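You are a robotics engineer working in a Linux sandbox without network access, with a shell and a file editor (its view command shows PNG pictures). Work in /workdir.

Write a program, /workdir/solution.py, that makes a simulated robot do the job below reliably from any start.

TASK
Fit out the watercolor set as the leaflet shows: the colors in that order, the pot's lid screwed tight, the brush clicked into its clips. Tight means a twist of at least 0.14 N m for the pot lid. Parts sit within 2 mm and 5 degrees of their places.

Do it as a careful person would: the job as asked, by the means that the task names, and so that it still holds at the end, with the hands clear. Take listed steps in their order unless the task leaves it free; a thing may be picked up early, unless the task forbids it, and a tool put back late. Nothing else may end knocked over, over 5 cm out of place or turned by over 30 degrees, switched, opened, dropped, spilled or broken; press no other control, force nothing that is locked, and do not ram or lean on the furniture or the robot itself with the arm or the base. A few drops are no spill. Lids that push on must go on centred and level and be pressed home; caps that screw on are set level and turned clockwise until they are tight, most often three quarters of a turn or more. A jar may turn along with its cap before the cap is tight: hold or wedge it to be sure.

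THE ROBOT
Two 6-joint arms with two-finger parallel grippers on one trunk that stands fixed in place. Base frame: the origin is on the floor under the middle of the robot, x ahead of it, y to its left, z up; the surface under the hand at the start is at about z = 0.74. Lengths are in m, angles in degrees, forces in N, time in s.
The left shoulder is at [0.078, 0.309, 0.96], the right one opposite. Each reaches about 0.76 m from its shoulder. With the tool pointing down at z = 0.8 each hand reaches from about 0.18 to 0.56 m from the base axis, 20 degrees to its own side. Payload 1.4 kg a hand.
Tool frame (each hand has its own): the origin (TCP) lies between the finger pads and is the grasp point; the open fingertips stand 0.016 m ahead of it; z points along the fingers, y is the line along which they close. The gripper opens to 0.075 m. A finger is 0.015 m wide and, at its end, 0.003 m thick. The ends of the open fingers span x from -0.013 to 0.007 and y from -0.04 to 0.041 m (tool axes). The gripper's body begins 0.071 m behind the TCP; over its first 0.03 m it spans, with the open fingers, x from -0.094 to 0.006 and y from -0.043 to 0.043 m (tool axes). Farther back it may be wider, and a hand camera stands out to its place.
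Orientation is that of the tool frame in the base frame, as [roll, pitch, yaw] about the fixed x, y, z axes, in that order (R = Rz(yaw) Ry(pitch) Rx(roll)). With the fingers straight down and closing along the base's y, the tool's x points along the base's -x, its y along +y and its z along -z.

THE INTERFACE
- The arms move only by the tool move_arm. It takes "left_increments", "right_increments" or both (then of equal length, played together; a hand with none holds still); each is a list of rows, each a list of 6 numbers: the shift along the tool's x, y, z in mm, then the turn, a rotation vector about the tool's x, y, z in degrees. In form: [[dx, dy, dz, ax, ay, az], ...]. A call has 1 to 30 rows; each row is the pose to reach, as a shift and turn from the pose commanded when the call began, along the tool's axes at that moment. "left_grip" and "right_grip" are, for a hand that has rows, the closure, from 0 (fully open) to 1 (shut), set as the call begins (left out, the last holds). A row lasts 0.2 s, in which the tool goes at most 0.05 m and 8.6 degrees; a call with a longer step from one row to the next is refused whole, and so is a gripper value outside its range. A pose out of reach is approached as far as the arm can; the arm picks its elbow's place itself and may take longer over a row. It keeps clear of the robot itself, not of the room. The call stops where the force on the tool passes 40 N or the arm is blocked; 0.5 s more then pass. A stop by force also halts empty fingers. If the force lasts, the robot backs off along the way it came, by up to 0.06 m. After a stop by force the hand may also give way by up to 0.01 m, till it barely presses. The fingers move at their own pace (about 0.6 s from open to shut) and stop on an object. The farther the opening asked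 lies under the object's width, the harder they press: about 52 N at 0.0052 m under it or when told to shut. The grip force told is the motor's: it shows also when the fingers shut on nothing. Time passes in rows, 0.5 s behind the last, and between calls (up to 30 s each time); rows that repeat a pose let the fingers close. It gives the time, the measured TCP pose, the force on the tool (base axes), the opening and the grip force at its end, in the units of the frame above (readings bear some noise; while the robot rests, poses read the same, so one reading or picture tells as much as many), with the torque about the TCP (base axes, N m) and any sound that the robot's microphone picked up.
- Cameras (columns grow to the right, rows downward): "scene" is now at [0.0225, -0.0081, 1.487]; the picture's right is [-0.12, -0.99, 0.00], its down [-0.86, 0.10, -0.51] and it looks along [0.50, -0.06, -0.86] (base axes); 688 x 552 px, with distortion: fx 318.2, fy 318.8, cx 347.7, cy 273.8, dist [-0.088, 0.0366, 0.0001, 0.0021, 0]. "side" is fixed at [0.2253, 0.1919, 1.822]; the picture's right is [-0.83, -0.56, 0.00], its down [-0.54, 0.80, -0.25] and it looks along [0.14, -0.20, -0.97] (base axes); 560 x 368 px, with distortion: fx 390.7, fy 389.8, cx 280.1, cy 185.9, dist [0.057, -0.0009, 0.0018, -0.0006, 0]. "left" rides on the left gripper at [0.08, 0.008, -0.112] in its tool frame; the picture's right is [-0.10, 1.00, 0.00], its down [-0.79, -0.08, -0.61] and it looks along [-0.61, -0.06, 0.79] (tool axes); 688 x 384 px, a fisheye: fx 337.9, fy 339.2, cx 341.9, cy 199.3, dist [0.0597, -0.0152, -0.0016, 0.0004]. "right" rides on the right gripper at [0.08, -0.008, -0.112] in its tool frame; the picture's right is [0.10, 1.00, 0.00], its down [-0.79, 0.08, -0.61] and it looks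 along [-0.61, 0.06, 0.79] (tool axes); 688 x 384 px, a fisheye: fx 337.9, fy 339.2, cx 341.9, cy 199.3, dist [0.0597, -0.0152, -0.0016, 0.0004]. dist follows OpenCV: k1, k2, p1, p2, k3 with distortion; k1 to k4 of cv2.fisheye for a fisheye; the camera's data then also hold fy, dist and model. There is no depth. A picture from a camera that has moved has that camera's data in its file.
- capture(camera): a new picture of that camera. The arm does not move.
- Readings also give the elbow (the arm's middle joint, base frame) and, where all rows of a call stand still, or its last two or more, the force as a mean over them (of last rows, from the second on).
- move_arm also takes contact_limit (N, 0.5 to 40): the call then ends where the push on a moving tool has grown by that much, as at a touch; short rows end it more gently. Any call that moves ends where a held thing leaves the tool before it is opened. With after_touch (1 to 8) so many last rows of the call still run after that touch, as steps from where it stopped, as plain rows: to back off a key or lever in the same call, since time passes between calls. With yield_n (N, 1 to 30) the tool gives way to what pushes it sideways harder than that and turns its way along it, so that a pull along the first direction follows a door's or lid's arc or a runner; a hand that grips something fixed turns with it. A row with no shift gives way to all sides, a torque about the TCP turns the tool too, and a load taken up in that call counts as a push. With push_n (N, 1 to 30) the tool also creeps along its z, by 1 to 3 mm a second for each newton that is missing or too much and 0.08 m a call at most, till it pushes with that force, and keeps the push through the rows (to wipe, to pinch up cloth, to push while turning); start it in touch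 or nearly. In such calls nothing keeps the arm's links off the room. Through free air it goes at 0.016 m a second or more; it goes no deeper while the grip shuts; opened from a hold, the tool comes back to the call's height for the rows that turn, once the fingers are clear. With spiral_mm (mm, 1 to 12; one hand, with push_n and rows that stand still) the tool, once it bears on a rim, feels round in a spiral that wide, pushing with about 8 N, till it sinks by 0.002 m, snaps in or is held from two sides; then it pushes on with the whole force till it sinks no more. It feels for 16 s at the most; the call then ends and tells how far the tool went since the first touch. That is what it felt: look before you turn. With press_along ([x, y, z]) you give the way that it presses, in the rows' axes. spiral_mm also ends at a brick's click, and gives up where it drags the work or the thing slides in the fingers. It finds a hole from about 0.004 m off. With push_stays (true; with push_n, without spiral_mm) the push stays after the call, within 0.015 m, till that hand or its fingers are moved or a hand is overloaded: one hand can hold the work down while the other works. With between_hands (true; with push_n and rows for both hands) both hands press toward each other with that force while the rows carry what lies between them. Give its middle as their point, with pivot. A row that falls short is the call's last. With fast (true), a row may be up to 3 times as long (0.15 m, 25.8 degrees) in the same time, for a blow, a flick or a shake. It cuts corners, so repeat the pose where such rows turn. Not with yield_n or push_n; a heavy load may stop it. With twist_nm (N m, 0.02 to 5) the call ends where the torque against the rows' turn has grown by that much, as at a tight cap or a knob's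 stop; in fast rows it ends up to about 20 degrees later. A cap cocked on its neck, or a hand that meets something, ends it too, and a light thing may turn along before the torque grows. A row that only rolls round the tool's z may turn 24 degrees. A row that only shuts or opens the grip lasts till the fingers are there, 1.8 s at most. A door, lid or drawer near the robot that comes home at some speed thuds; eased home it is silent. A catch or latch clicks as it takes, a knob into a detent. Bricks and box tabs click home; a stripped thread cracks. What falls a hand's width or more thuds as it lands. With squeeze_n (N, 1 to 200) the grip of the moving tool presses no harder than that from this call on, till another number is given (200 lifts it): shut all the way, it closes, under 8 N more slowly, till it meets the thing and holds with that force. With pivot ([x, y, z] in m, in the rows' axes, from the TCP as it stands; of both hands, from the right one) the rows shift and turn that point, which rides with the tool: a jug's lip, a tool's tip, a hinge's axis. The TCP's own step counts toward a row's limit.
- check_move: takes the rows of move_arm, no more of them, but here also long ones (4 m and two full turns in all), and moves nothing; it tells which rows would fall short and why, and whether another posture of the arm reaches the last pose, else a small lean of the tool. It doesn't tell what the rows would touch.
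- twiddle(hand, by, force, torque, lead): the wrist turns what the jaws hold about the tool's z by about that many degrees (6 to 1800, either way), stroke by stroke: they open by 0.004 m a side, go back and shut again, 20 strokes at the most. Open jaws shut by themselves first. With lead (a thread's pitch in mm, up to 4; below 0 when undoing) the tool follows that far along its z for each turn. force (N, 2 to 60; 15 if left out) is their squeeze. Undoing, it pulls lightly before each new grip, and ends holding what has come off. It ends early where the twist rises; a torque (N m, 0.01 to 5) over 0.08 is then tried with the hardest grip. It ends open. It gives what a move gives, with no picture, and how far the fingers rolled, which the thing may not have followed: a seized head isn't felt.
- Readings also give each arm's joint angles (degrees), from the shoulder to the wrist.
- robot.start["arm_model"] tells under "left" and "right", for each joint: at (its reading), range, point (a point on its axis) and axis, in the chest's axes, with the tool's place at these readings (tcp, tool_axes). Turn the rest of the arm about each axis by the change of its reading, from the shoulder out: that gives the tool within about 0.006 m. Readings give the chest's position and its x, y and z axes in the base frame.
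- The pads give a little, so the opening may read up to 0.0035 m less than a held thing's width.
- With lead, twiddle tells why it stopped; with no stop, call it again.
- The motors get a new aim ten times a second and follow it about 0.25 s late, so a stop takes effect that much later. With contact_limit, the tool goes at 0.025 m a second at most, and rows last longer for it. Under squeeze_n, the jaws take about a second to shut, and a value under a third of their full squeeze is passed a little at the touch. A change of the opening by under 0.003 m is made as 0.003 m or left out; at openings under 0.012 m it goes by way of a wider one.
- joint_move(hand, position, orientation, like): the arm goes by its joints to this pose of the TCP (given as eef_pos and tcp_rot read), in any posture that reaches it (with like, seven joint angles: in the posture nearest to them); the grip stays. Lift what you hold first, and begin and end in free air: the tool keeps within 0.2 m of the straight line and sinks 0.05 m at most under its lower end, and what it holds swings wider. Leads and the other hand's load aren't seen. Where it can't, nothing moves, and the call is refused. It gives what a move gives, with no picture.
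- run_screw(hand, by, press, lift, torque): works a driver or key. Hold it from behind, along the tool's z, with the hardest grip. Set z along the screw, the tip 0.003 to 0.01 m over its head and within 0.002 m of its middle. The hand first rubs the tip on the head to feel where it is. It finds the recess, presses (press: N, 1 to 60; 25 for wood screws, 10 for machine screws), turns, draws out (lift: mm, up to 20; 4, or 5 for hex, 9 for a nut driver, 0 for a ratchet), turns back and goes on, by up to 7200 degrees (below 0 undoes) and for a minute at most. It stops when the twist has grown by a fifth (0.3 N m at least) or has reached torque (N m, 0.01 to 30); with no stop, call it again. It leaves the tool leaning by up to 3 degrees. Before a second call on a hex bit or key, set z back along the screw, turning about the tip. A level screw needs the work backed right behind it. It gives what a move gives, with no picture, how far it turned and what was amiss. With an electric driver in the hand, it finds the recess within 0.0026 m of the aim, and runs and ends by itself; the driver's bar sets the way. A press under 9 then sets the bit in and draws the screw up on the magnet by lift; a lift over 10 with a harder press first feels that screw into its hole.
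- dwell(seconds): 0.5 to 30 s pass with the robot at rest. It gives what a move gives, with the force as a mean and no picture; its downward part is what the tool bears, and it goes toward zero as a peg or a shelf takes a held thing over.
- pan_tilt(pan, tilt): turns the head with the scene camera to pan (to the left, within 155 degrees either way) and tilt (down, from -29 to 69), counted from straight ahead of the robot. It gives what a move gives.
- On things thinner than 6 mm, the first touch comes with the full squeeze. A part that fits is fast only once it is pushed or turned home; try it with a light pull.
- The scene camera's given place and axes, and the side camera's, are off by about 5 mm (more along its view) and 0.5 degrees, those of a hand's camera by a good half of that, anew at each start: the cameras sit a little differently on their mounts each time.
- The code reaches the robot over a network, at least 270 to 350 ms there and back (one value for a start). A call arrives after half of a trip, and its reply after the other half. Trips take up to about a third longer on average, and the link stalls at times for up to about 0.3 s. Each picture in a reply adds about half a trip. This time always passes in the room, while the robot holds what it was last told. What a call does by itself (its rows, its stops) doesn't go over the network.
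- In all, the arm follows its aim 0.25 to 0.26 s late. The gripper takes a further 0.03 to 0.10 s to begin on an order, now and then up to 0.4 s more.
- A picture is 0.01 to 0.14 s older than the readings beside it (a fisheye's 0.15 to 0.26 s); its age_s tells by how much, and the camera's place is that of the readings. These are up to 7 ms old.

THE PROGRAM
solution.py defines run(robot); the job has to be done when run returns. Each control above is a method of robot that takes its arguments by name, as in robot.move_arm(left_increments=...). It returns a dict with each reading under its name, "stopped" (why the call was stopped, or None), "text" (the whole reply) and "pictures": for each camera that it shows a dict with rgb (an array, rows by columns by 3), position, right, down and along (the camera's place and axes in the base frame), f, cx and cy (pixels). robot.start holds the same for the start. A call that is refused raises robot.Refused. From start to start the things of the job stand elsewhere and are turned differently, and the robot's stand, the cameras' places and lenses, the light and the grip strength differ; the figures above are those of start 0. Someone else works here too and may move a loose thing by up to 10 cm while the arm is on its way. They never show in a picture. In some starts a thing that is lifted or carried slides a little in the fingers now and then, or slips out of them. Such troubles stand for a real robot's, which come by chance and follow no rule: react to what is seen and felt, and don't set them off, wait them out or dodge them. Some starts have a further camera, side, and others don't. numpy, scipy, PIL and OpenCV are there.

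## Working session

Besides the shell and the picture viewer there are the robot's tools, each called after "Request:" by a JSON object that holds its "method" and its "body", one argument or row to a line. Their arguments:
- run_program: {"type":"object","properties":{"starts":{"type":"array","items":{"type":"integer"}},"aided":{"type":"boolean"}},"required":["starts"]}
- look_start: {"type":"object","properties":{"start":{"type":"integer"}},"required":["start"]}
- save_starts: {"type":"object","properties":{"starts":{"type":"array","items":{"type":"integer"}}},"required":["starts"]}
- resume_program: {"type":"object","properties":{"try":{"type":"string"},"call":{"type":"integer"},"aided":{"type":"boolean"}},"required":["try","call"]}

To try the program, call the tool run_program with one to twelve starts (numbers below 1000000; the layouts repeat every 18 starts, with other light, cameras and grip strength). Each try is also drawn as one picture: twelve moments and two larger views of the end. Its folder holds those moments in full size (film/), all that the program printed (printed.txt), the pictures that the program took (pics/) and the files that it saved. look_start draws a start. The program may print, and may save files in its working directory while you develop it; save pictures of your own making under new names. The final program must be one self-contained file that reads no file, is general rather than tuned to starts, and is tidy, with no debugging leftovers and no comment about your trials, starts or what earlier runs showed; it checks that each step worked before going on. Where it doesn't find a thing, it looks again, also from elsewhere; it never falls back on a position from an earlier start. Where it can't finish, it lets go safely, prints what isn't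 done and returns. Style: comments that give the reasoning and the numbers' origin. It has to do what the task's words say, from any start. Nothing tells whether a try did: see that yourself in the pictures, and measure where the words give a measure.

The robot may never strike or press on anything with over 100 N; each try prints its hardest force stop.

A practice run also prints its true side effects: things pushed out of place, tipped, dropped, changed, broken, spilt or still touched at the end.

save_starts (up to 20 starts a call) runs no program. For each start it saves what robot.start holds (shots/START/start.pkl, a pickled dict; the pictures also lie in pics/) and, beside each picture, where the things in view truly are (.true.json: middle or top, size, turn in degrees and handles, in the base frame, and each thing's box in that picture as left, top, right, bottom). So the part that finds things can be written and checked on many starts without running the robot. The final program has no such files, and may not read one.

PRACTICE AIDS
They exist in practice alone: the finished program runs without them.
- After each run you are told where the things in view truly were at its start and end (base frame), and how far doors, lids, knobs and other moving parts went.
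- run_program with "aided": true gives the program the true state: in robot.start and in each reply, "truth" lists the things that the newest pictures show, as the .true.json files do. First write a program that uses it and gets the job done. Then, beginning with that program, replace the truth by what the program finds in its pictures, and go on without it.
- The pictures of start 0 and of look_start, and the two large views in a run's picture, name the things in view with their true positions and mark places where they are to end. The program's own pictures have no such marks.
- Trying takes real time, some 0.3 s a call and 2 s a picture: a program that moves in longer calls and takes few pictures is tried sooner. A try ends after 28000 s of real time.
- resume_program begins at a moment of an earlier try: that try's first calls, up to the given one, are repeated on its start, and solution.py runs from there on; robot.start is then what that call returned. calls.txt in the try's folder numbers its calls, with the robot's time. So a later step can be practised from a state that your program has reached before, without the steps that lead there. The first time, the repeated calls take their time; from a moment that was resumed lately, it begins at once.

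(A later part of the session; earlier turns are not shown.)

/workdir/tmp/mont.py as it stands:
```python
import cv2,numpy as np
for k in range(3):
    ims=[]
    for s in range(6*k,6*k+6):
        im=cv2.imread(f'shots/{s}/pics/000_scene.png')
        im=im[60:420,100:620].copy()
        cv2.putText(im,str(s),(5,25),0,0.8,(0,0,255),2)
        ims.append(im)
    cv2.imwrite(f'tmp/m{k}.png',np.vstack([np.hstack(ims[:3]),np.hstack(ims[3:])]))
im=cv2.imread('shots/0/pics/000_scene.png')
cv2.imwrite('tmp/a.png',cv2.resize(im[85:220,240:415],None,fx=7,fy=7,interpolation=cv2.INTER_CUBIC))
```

```bash
cd /workdir && ls && ls src dev runs && wc -l src/* dev/*.py
```

```text
dev
pics
runs
shots
solution.py
src
start0
tmp
dev:
__pycache__
blk0.py
kin0.py
mont.py
t1.py
t10.py
t11.py
t12.py
t13.py
t14.py
t15.py
t16.py
t2.py
t3.py
t4.py
t5.py
t6.py
t7.py
t8.py
t9.py
vis0.py

runs:
002_start6
003_start0
004_start8
005_start11
005_start4
005_start5
005_start8
006_start5

src:
p1_base.py
p3_kin.py
  180 src/p1_base.py
   73 src/p3_kin.py
   76 dev/blk0.py
   68 dev/kin0.py
   17 dev/mont.py
   31 dev/t1.py
   28 dev/t10.py
   22 dev/t11.py
   12 dev/t12.py
    5 dev/t13.py
   14 dev/t14.py
   58 dev/t15.py
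    9 dev/t16.py
   21 dev/t2.py
   10 dev/t3.py
   15 dev/t4.py
   15 dev/t5.py
   30 dev/t6.py
   10 dev/t7.py
   56 dev/t8.py
   61 dev/t9.py
   47 dev/vis0.py
  858 total
```

```bash
cd /workdir && cat src/p1_base.py src/p3_kin.py
```

```text
import cv2
import numpy as np
from scipy.optimize import linear_sum_assignment
from scipy.spatial.transform import Rotation

inv = np.linalg.inv
rad = np.radians
MM = 0.001
TABLE = 0.74                # the table's height; the calibration makes it exact
UP = np.array([0.0, 0.0, 1.0])
SIDE = {"left": 1, "right": -1}


class Trouble(Exception):
    """A step didn't work out. The hand is safe; the caller may look again and retry."""


# ----------------------------------------------------------------------------
# Rigid motions, as 4 x 4 matrices
# ----------------------------------------------------------------------------

def pose(rotation=None, position=(0, 0, 0)):
    T = np.eye(4)
    if rotation is not None:
        T[:3, :3] = rotation
    T[:3, 3] = position
    return T


def shift(x, y=None, z=None):
    return pose(None, x if y is None else (x, y, z))


def turn(axis, angle):
    """Turn about a coordinate axis (0, 1, 2) by an angle or an array of angles (radians)."""
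    angle = np.asarray(angle, float)
    T = np.zeros(angle.shape + (4, 4))
    i, j = (axis + 1) % 3, (axis + 2) % 3
    T[..., axis, axis] = T[..., 3, 3] = 1
    T[..., i, i] = T[..., j, j] = np.cos(angle)
    T[..., j, i] = np.sin(angle)
    T[..., i, j] = -np.sin(angle)
    return T


def rx(degrees):
    return turn(0, rad(degrees))


def ry(degrees):
    return turn(1, rad(degrees))


def rz(degrees):
    return turn(2, rad(degrees))


def from_twist(v):
    return pose(Rotation.from_rotvec(v[3:6]).as_matrix(), v[:3])


def to_twist(T):
    return np.r_[T[:3, 3], Rotation.from_matrix(T[:3, :3]).as_rotvec()]


def apply(T, points):
    return np.asarray(points) @ np.swapaxes(T[..., :3, :3], -1, -2) + T[..., None, :3, 3].reshape(
        T.shape[:-2] + (1,) * (np.ndim(points) > 1) + (3,))


def unit(v):
    return v / (np.linalg.norm(v, axis=-1, keepdims=True) + 1e-12)


def about(point, T):
    """The motion T, taken about a point in place of the origin."""
    return shift(point) @ T @ shift(-np.asarray(point))


def heading(v):
    return np.degrees(np.arctan2(v[..., 1], v[..., 0]))


def angle_between(a, b):
    return np.degrees(np.arccos(np.clip(np.sum(unit(a) * unit(b), -1), -1, 1)))


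def levelled(T):
    """The same pose with its z axis set upright."""
    axis = np.cross(T[:3, 2], UP)
    fix = Rotation.from_rotvec(unit(axis) * rad(angle_between(T[:3, 2], UP))).as_matrix()
    return pose(fix @ T[:3, :3], T[:3, 3])


def sigmas(shift_mm, turn_deg):
    """Six standard deviations of a pose, from one or three of each kind."""
    return np.r_[np.broadcast_to(shift_mm, 3) * MM, rad(np.broadcast_to(turn_deg, 3))]


DOWN = pose(np.diag([-1.0, 1.0, -1.0]))     # fingers down, camera on the -x side


def hand_pose(position, yaw, pitch=0.0, roll=0.0):
    """Fingers down, then leaning by pitch toward the heading yaw, then rolled about their axis."""
    return shift(position) @ rz(yaw) @ ry(-pitch) @ DOWN @ rz(roll)


# ----------------------------------------------------------------------------
# Pictures
# ----------------------------------------------------------------------------

class Picture:
    """A picture with its lens. `T` is the best estimate of the camera's pose."""

    def __init__(self, data):
        self.rgb = np.asarray(data["rgb"])[:, :, :3]
        self.height, self.width = self.rgb.shape[:2]
        u, _, v = np.linalg.svd(np.array([data["right"], data["down"], data["along"]], float).T)
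        self.T = pose(u @ v, data["position"])
        self.K = np.array([[data["f"], 0, data["cx"]], [0, data.get("fy", data["f"]), data["cy"]], [0, 0, 1]], float)
        self.fisheye = data.get("model") == "fisheye"
        self.dist = np.array(data.get("dist", [0.0] * 5), float)
        self.smooth = cv2.GaussianBlur(self.rgb.astype(np.float32), (0, 0), 0.6)
        self.hidden = np.zeros((self.height, self.width), np.uint8)     # 1 where the robot is in the way

    def pixels(self, points):
        """Pixels of points given in the camera's frame."""
        x, y, z = points[..., 0], points[..., 1], points[..., 2]
        k = self.dist
        if self.fisheye:
            r = np.hypot(x, y) + 1e-12
            theta = np.arctan2(r, z)
            t = np.minimum(theta * theta, 3.0)
            gain = theta * (1 + t * (k[0] + t * (k[1] + t * (k[2] + t * k[3])))) / r
            a, b = gain * x, gain * y
        else:
            z = np.maximum(z, 0.01)
            x, y = x / z, y / z
            t = np.minimum(x * x + y * y, 3.0)
            gain = 1 + t * (k[0] + t * (k[1] + t * k[4]))
            a = gain * x + 2 * k[2] * x * y + k[3] * (t + 2 * x * x)
            b = gain * y + 2 * k[3] * x * y + k[2] * (t + 2 * y * y)
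        return np.stack([self.K[0, 0] * a + self.K[0, 2], self.K[1, 1] * b + self.K[1, 2]], -1)

    def project(self, points):
        """Pixels of points given in the base frame."""
        return self.pixels(apply(inv(self.T), points))

    def rays(self, pixels):
        """Directions in the base frame."""
        undistort = cv2.fisheye.undistortPoints if self.fisheye else cv2.undistortPoints
        flat = undistort(np.asarray(pixels, float).reshape(-1, 1, 2), self.K, self.dist).reshape(-1, 2)
        return unit(np.c_[flat, np.ones(len(flat))]) @ self.T[:3, :3].T

    def on_level(self, pixels, z):
        """Where the pixels' rays meet the level z."""
        d = self.rays(pixels)
        return self.T[:3, 3] + d * ((z - self.T[2, 3]) / np.minimum(d[:, 2], -0.02))[:, None]

    def shows(self, pixels, border=3):
        u, v = np.round(pixels[..., 0]).astype(int), np.round(pixels[..., 1]).astype(int)
        inside = (u >= border) & (u < self.width - border) & (v >= border) & (v < self.height - border)
        return inside & (self.hidden[np.clip(v, 0, self.height - 1), np.clip(u, 0, self.width - 1)] == 0)

    def cover(self, points, mask, grow=0):
        """Marks the convex hull of points (camera's frame) in a mask."""
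        hull = cv2.convexHull(np.round(np.clip(self.pixels(points), -2000, 2000) * 8).astype(np.int32))
        cv2.fillConvexPoly(mask, hull, 1, shift=3)
        if grow:
            cv2.polylines(mask, [hull], True, 1, 2 * grow, shift=3)
        return mask


def sample(image, pixels, method=cv2.INTER_LINEAR):
    """The image's values at pixels (any shape, last axis u, v)."""
    flat = pixels.reshape(-1, 2).astype(np.float32)
    count = len(flat)
    grid = np.resize(flat, (count // 512 + 1, 512, 2))      # remap wants a 2-D map of modest size
    values = cv2.remap(image, grid, None, method, borderMode=cv2.BORDER_REPLICATE)
    return values.reshape(-1, *image.shape[2:])[:count].reshape(pixels.shape[:-1] + image.shape[2:])
# ----------------------------------------------------------------------------
# Kinematics: a turning base, three parallel hinges, a wrist yaw and a roll
# ----------------------------------------------------------------------------

class Kinematics:
    """The arm as its motors reckon it. Angles are radians; arrays of poses or angles are fine."""

    MIDDLE = rad([0, 0, 90, 0, 90, 0])      # upper arm upright, forearm and tool straight ahead

    def __init__(self, model, chest):
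        moving = [0, 1, 3, 4, 5, 6]         # the third joint of the readings is a dummy
        at = rad(np.array(model["at"])[moving])
        self.low, self.high = rad(np.array(model["range"])[moving]).T
        points, axes = np.array(model["point"])[moving] + chest, unit(np.array(model["axis"])[moving])
        # Carry the joints to the middle posture, where the links' measures can be read off.
        T = np.eye(4)
        for i in range(6):
            point, axis = points[i].copy(), axes[i].copy()
            points[i], axes[i] = apply(T, point), T[:3, :3] @ axis
            T = T @ about(point, from_twist(np.r_[0, 0, 0, axis * (self.MIDDLE[i] - at[i])]))
        tcp = apply(T, np.array(model["tcp"]) + chest)
        self.sign = np.sign([axes[0, 2], axes[1, 1], axes[2, 1], axes[3, 1], axes[4, 2], axes[5, 0]])
        self.foot = np.array([points[0, 0], points[1:5, 1].mean(), points[1, 2]])
        self.shoulder = points[1, 0] - points[0, 0]
        self.upper = points[2, 2] - points[1, 2]
        self.fore = (points[3] - points[2]) * [1, 0, 1]
        self.wrist = points[4, 0] - points[3, 0]
        self.tool = shift(tcp[0] - points[4, 0], 0, tcp[2] - points[5, 2]) @ ry(90)

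    def frames(self, q):
        """The frames of the six joints, then of the tool."""
        a = np.moveaxis((np.asarray(q) - self.MIDDLE) * self.sign, -1, 0)
        links = (self.foot, (self.shoulder, 0, 0), (0, 0, self.upper), self.fore, (self.wrist, 0, 0), (0, 0, 0))
        T, out = np.eye(4), []
        for link, axis, angle in zip(links, (2, 1, 1, 1, 2, 0), a):
            T = T @ shift(link) @ turn(axis, angle)
            out.append(T)
        return out + [T @ self.tool]

    def forward(self, q):
        return self.frames(q)[-1]

    def jacobian(self, q):
        F = self.frames(q)
        axes = np.array([T[:3, axis] for T, axis in zip(F, (2, 1, 1, 1, 2, 0))]) * self.sign[:, None]
        levers = F[-1][:3, 3] - np.array([T[:3, 3] for T in F[:6]])
        return np.vstack([np.cross(axes, levers).T, axes.T])

    def inverse(self, T):
        """Joint angles with the elbow up; NaN where the pose is out of reach."""
        W = T @ inv(self.tool)
        w = W[..., :3, 3] - self.foot
        base = np.arctan2(w[..., 1], w[..., 0])
        R = turn(2, -base) @ W
        pitch = np.arctan2(-R[..., 2, 0], R[..., 0, 0])
        yaw = np.arcsin(np.clip(R[..., 1, 0], -1, 1))
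        R = turn(2, -yaw) @ turn(1, -pitch) @ R
        roll = np.arctan2(R[..., 2, 1], R[..., 1, 1])
        x = np.hypot(w[..., 0], w[..., 1]) - self.shoulder - self.wrist * np.cos(pitch)
        z = w[..., 2] + self.wrist * np.sin(pitch)
        fore, crank = np.linalg.norm(self.fore), np.arctan2(self.fore[0], self.fore[2])
        cosine = (x * x + z * z - self.upper ** 2 - fore ** 2) / (2 * self.upper * fore)
        bend = np.arccos(np.where(np.abs(cosine) <= 1, cosine, np.nan))
        lift = np.arctan2(x, z) - np.arctan2(fore * np.sin(bend), self.upper + fore * np.cos(bend))
        elbow = bend - crank
        return np.stack([base, lift, elbow, pitch - lift - elbow, yaw, roll], -1) * self.sign + self.MIDDLE

    def room(self, q):
        """Degrees to the nearest end of a joint. Near the stretched elbow (14 degrees) small steps
        of the tool take great turns of the joints, so the elbow's end is put at 24 degrees."""
        low = np.maximum(self.low, rad([-95, -60, 24, -88, 15, -118]))
        high = np.minimum(self.high, rad([95, 118, 165, 88, 165, 118]))
        return np.nan_to_num(np.degrees(np.minimum(q - low, high - q).min(-1)), nan=-99.0)
```

```bash
cd /workdir && cat dev/kin0.py dev/vis0.py dev/blk0.py dev/mont.py
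```

```text
import numpy as np, pickle, time, os
from scipy.spatial.transform import Rotation as Rot
def rz(a): return Rot.from_euler('z',a,degrees=True).as_matrix()
def ry(a): return Rot.from_euler('y',a,degrees=True).as_matrix()
def rx(a): return Rot.from_euler('x',a,degrees=True).as_matrix()
def pose(R,p):
    T=np.eye(4); T[:3,:3]=R; T[:3,3]=p; return T
DOWN=np.diag([-1.,1,-1])
class Kin:
    def __init__(s,m,chest):
        k=[0,1,3,4,5,6]
        s.at=np.radians(np.array(m['at'])[k]); s.rng=np.radians(np.array(m['range'])[k])
        s.pt=np.array(m['point'])[k]+chest; s.ax=np.array(m['axis'])[k]; s.ax/=np.linalg.norm(s.ax,axis=1)[:,None]
        u,_,v=np.linalg.svd(np.array(m['tool_axes']).T)
        s.T0=pose(u@v,np.array(m['tcp'])+chest)
    def fk(s,q,jac=False):
        T=np.eye(4); A=[];P=[]
        for i in range(6):
            A.append(T[:3,:3]@s.ax[i]); P.append(T[:3,:3]@s.pt[i]+T[:3,3])
            R=Rot.from_rotvec(s.ax[i]*(q[i]-s.at[i])).as_matrix()
            T=T@pose(R,s.pt[i]-R@s.pt[i])
        T=T@s.T0
        if not jac: return T
        A=np.array(A);P=np.array(P)
        return T,np.vstack([np.cross(A,T[:3,3]-P).T,A.T]),A,P
    def ik(s,Tg,q0):
        q=q0.copy()
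        for it in range(60):
            T,J,_,_=s.fk(q,True)
            e=np.r_[Tg[:3,3]-T[:3,3],Rot.from_matrix(Tg[:3,:3]@T[:3,:3].T).as_rotvec()]
            if np.abs(e).max()<1e-6: break
            d=np.linalg.solve(J.T@J+1e-6*np.eye(6),J.T@e)
            d*=min(1,0.4/np.abs(d).max())
            q=np.clip(q+d,s.rng[:,0]+0.02,s.rng[:,1]-0.02)
        return q,np.abs(e).max()<1e-4
def rpy(R): return Rot.from_matrix(R).as_euler('xyz',degrees=True).tolist()
def Tread(r,h): return pose(Rot.from_euler('xyz',r[h+'_tcp_rot'],degrees=True).as_matrix(),r[h+'_eef_pos'])
def qread(r,h): return np.radians(np.array(r[h+'_joint angles'])[[0,1,3,4,5,6]])
class Log:
    def __init__(s,robot):
        s.r=robot; s.start=robot.start; s.Refused=robot.Refused; s.f=open('log.pkl','wb'); s.n=0
        pickle.dump(('start',{},robot.start),s.f); s.f.flush()
    def __getattr__(s,name):
        def f(**kw):
            s.n+=1
            r=getattr(s.r,name)(**kw)
            rr=dict(r); rr['pictures']={k:{a:b for a,b in v.items() if a!='rgb'} for k,v in r['pictures'].items()}; rr['n']=s.n
            pickle.dump((name,kw,rr),s.f); s.f.flush()
            return r
        return f
def readlog(d):
    out=[]
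    with open(d+'/log.pkl','rb') as f:
        while True:
            try: out.append(pickle.load(f))
            except EOFError: return out
def shots(d):
    """list of (call number, camera name, cam dict with file, last reading)"""
    import glob
    fs=sorted([f for f in glob.glob(d+'/pics/*.png') if not os.path.basename(f).startswith('000_')],key=lambda f:int(os.path.basename(f).split('_')[0]))
    L=readlog(d); out=[]; last=L[0][2]; i=0
    for name,kw,r in L[1:]:
        if name=='capture':
            c=dict(r['pictures'][kw['camera']]); c['file']=fs[i]; i+=1
            assert kw['camera'] in c['file']
            out.append((r['n'],kw['camera'],c,last,r.get('truth')))
        elif 'clock' in r: last=r
    return out
import numpy as np, cv2
from kin0 import *
class Cam:
    def __init__(s,c):
        s.c=c
        s.rgb=c['rgb'] if 'rgb' in c else cv2.imread(c['file'])[:,:,::-1].copy()
        R=np.array([c['right'],c['down'],c['along']]).T; u,_,v=np.linalg.svd(R)
        s.T=pose(u@v,c['position']); s.fx,s.fy,s.cx,s.cy=c['f'],c['fy'],c['cx'],c['cy']; s.k=np.array(c['dist']); s.fish=c['model']=='fisheye'
        s.h,s.w=s.rgb.shape[:2]
    def px(s,X):
        x,y,z=X[...,0],X[...,1],X[...,2]; k=s.k
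        if s.fish:
            r=np.hypot(x,y)+1e-12; t=np.arctan2(r,z); t2=np.minimum(t*t,3.)
            g=t*(1+t2*(k[0]+t2*(k[1]+t2*(k[2]+t2*k[3]))))/r
            a,b=g*x,g*y
        else:
            x=x/z;y=y/z;r2=x*x+y*y;g=1+r2*(k[0]+r2*(k[1]+r2*k[4]))
            a=x*g+2*k[2]*x*y+k[3]*(r2+2*x*x);b=y*g+k[2]*(r2+2*y*y)+2*k[3]*x*y
        return np.stack([s.fx*a+s.cx,s.fy*b+s.cy],-1)
    def ray(s,uv):
        uv=np.asarray(uv,float).reshape(-1,1,2); K=np.array([[s.fx,0,s.cx],[0,s.fy,s.cy],[0,0,1]])
        p=cv2.fisheye.undistortPoints(uv,K,s.k) if s.fish else cv2.undistortPoints(uv,K,s.k)
        d=np.c_[p.reshape(-1,2),np.ones(len(p))]; return d/np.linalg.norm(d,axis=1)[:,None]
def app(T,P): return np.asarray(P)@T[:3,:3].T+T[:3,3]
inv=np.linalg.inv
def vec2T(v): return pose(Rot.from_rotvec(v[3:6]).as_matrix(),v[:3])
def T2vec(T): return np.r_[T[:3,3],Rot.from_matrix(T[:3,:3]).as_rotvec()]
def ortho(cam,Tco,z,xr,yr,res=0.0002):
    xs=np.arange(xr[0],xr[1],res); ys=np.arange(yr[1],yr[0],-res)
    X,Y=np.meshgrid(xs,ys); uv=cam.px(app(Tco,np.stack([X,Y,0*X+z],-1))).astype(np.float32)
    return cv2.remap(cam.rgb,uv[...,0],uv[...,1],cv2.INTER_CUBIC)
def save(f,rgb): cv2.imwrite(f,np.ascontiguousarray(rgb[:,:,::-1]))
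def seg(a,b,step=0.003,trim=0.001):
    a,b=np.array(a,float),np.array(b,float);L=np.linalg.norm(b-a);n=max(2,int(L/step));t=(b-a)/L
    return a+np.linspace(trim,L-trim,n)[:,None]*t,np.tile(t,(n,1))
def rect(cx,cy,w,h,z,step=0.003):
    c=[(cx-w/2,cy-h/2,z),(cx+w/2,cy-h/2,z),(cx+w/2,cy+h/2,z),(cx-w/2,cy+h/2,z)]
    o=[seg(c[i],c[(i+1)%4],step) for i in range(4)]
    return np.vstack([a for a,b in o]),np.vstack([b for a,b in o])
def circ(cx,cy,r,z,n=48):
    a=np.arange(n)*2*np.pi/n
    return np.c_[cx+r*np.cos(a),cy+r*np.sin(a),0*a+z],np.c_[-np.sin(a),np.cos(a),0*a]
def draw(cam,Tco,P,sc=2,col=(255,0,255),im=None):
    if im is None: im=cv2.resize(cam.rgb,None,fx=sc,fy=sc,interpolation=cv2.INTER_CUBIC)
    for u in cam.px(app(Tco,P)):
        cv2.circle(im,tuple(np.round(((u+.5)*sc-.5)*16).astype(int).tolist()),12,col,-1,cv2.LINE_AA,4)
    return im
from vis0 import *
from scipy.optimize import least_squares
G0=dict(L=.21,W=.16,H=.015,px=-.038,py0=.044,py1=-.016,pl=.1074,pw=.0395,pd=.005,cx=.066,cy0=.044,cy1=-.020,r0=.0197,r1=.0218,d0=.005,d1=.005)
def block_edges(G,eye):
    """points, tangents, group; visible ones (fixed count, with mask)"""
    out=[];H=G['H']
    def add(pt,vis,g): out.append((pt[0],pt[1],np.broadcast_to(vis,len(pt[0])),np.full(len(pt[0]),g)))
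    def rect2(cx,cy,w,h,z,nw,nh):
        c=np.array([(cx-w/2,cy-h/2,z),(cx+w/2,cy-h/2,z),(cx+w/2,cy+h/2,z),(cx-w/2,cy+h/2,z)]);P=[];T=[]
        for i in range(4):
            n=(nw,nh)[i%2];d=c[(i+1)%4]-c[i];P.append(c[i]+((np.arange(n)+.7)/(n+.4))[:,None]*d);T.append(np.tile(d/np.linalg.norm(d),(n,1)))
        return np.vstack(P),np.vstack(T)
    def side(P,T):  # how far the eye is on the outer side, as slope
        N=np.c_[T[:,1],-T[:,0],0*T[:,0]];v=eye-P;return (v*N).sum(1)/v[:,2]
    P,T=rect2(0,0,G['L'],G['W'],H,50,40);s=side(P,T);add((P,T),(s<0)|(s>.15),0)
    P,T=rect2(0,0,G['L'],G['W'],0,50,40);add((P,T),side(P,T)>.15,1)
    for y in('py0','py1'):
        P,T=rect2(G['px'],G[y],G['pl'],G['pw'],H,26,10);s=side(P,T);add((P,T),(s>.05)|(s<-.5),2)
        P,T=rect2(G['px'],G[y],G['pl'],G['pw'],H-G['pd'],26,10);add((P,T),side(P,T)<-.5,3)
    for i in'01':
        P,T=circ(G['cx'],G['cy'+i],G['r'+i],H,36);s=side(P,T);add((P,T),(s>.05)|(s<-.5),4)
        P,T=circ(G['cx'],G['cy'+i],G['r'+i],H-G['d'+i],36);add((P,T),side(P,T)<-.5,5)
    return [np.concatenate([o[k] for o in out]) for k in range(4)]
def fingermask(c,h):
    m=np.zeros((384,688),np.uint8)
    p=np.array([[256,128],[272,140],[262,285],[345,295],[345,335],[405,335],[405,150],[430,140],[505,225],[570,300],[530,383],[135,383],[100,300],[165,200]])
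    if h=='left': p[:,0]=687-p[:,0]
    cv2.fillPoly(m,[p],1); return m
def search(c,f,Tco,P,T,R,signed=False):
    uv=c.px(app(Tco,P)); t=c.px(app(Tco,P+1e-4*T))-uv; t/=np.linalg.norm(t,axis=1)[:,None]; nn=np.c_[-t[:,1],t[:,0]]
    ss=np.arange(-R-1,R+1.1,.5); v=0
    for a in(-2,-1,0,1,2):
        pts=(uv[:,None]+a*t[:,None]+ss[None,:,None]*nn[:,None]).astype(np.float32)
        v=v+cv2.remap(f,pts[...,0],pts[...,1],cv2.INTER_CUBIC,borderMode=cv2.BORDER_REPLICATE)/5
    g=v[:,:-2]-v[:,2:]
    if not signed: g=np.linalg.norm(g,axis=2)/(v.mean((1,2))[:,None]+10)
    ss=ss[1:-1]
    j=np.clip((g*np.exp(-.5*(ss/R/1.0)**2)).argmax(1),1,len(ss)-2);i=np.arange(len(j))
    for _ in range(2): j=np.clip(j+np.stack([g[i,j-1],g[i,j],g[i,j+1]]).argmax(0)-1,1,len(ss)-2)
    a,b,d=g[i,j-1],g[i,j],g[i,j+1];ok=(b>=a)&(b>=d)
    off=ss[j]+.5*.5*(a-d)/np.minimum(a-2*b+d,-1e-9)*ok
    ins=(uv[:,0]>3)&(uv[:,0]<c.w-4)&(uv[:,1]>3)&(uv[:,1]<c.h-4)
    return uv+off[:,None]*nn,nn,b*ok*ins,uv
def fit_block(c,h,Tco,G,coarse=True):
    im=cv2.GaussianBlur(c.rgb,(0,0),1).astype(float)+3
    fm=fingermask(c,h)
    def free(uv): return fm[np.clip(uv[:,1].astype(int),0,383),np.clip(uv[:,0].astype(int),0,687)]==0
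    if coarse:
        rg=np.log(im[...,0]/im[...,1]); gb=np.log(im[...,1]/im[...,2])
        u=c.px(app(Tco,np.c_[np.random.rand(400,2)*[.16,.12]-[.08,.06],np.full(400,.016)])).astype(int);u=u[(u[:,0]>0)&(u[:,0]<687)&(u[:,1]>0)&(u[:,1]<383)];u=u[free(u)]
        w=np.median(rg[u[:,1],u[:,0]]),np.median(gb[u[:,1],u[:,0]])
        m=(np.abs(rg-w[0])<.15)&(np.abs(gb-w[1])<.25); green=rg<w[0]-.27
        f=cv2.GaussianBlur(m.astype(np.float32)-green,(0,0),1.5)
        P,T=rect(0,0,.21,.16,G['H']); T0=Tco; P[(np.c_[T[:,1],-T[:,0],0*T[:,0]]*(inv(Tco)[:3,3]-P)).sum(1)>0,2]=0
        for R in (45,30,15,8,5):
            tg,nn,b,uv=search(c,f,Tco,P,T,R,True); ok=(b>.25)&free(tg)
            r=least_squares(lambda x:np.r_[((c.px(app(vec2T(x)@Tco,P[ok]))-tg[ok])*nn[ok]).sum(1),T2vec(vec2T(x)@Tco@inv(T0))*[100,100,100,15,15,15]],np.zeros(6),loss='cauchy',f_scale=max(1,R/6))
            Tco=vec2T(r.x)@Tco
    f=cv2.GaussianBlur(c.rgb.astype(np.float32),(0,0),.6)
    for R in (5,3,2,2):
        P,T,vis,grp=block_edges(G,inv(Tco)[:3,3])
        tg,nn,b,uv=search(c,f,Tco,P,T,R); ok=vis&(b>.04)&free(tg); w=np.where(grp<2,1,.5)[ok]
        r=least_squares(lambda x:w*((c.px(app(vec2T(x)@Tco,P[ok]))-tg[ok])*nn[ok]).sum(1),np.zeros(6),loss='cauchy',f_scale=R/8)
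        Tco=vec2T(r.x)@Tco
    return dict(T=Tco,ok=ok,tg=tg,nn=nn,w=w,res=r.fun,cov=np.linalg.pinv(r.jac.T@r.jac)*.3**2,grp=grp)
if __name__=='__main__':
    import sys
    G=dict(G0); D=[]
    for st in (8,5,11,4):
        d=f'../runs/005_start{st}'; L=readlog(d); b=[t for t in L[0][2]['truth'] if 'block' in t['name']][0]
        Tb=pose(rz(b['yaw']),[*b['centre'][:2],.74])
        for n,h,cd,rd,tr in shots(d):
            if h=='scene' or abs(rd[h+'_eef_pos'][1])>.42: continue
            c=Cam(cd); o=fit_block(c,h,inv(c.T)@Tb,G); c.rgb=None; o.update(st=st,n=n,h=h,c=c,rd=rd,Tb=Tb); D.append(o)
        print(st,np.round(np.percentile([np.median(abs(o['res'])) for o in D if o['st']==st],[10,50,90,100]),2))
    pickle.dump(D,open('../tmp/D.pkl','wb'))
import sys,cv2,glob,numpy as np
# mont.py run out cols scale n1 n2 ...
d,out,cols,sc=sys.argv[1],sys.argv[2],int(sys.argv[3]),float(sys.argv[4])
from kin0 import shots
S=shots(d); ims=[]
for n in sys.argv[5:]:
    crop=None
    if ':' in n: n,c=n.split(':'); crop=list(map(int,c.split(',')))
    f=[s[2]['file'] for s in S if s[0]==int(n)][0]
    im=cv2.imread(f)
    if crop: im=im[crop[1]:crop[3],crop[0]:crop[2]]
    im=cv2.resize(im,None,fx=sc,fy=sc,interpolation=cv2.INTER_CUBIC if sc>1 else cv2.INTER_AREA)
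    cv2.putText(im,n,(4,20),0,0.7,(0,0,255),2); ims.append(im)
H=max(i.shape[0] for i in ims);W=max(i.shape[1] for i in ims)
ims=[cv2.copyMakeBorder(i,0,H-i.shape[0],0,W-i.shape[1],0) for i in ims]
while len(ims)%cols: ims.append(ims[0]*0)
cv2.imwrite(out,np.vstack([np.hstack(ims[i:i+cols]) for i in range(0,len(ims),cols)]))
```

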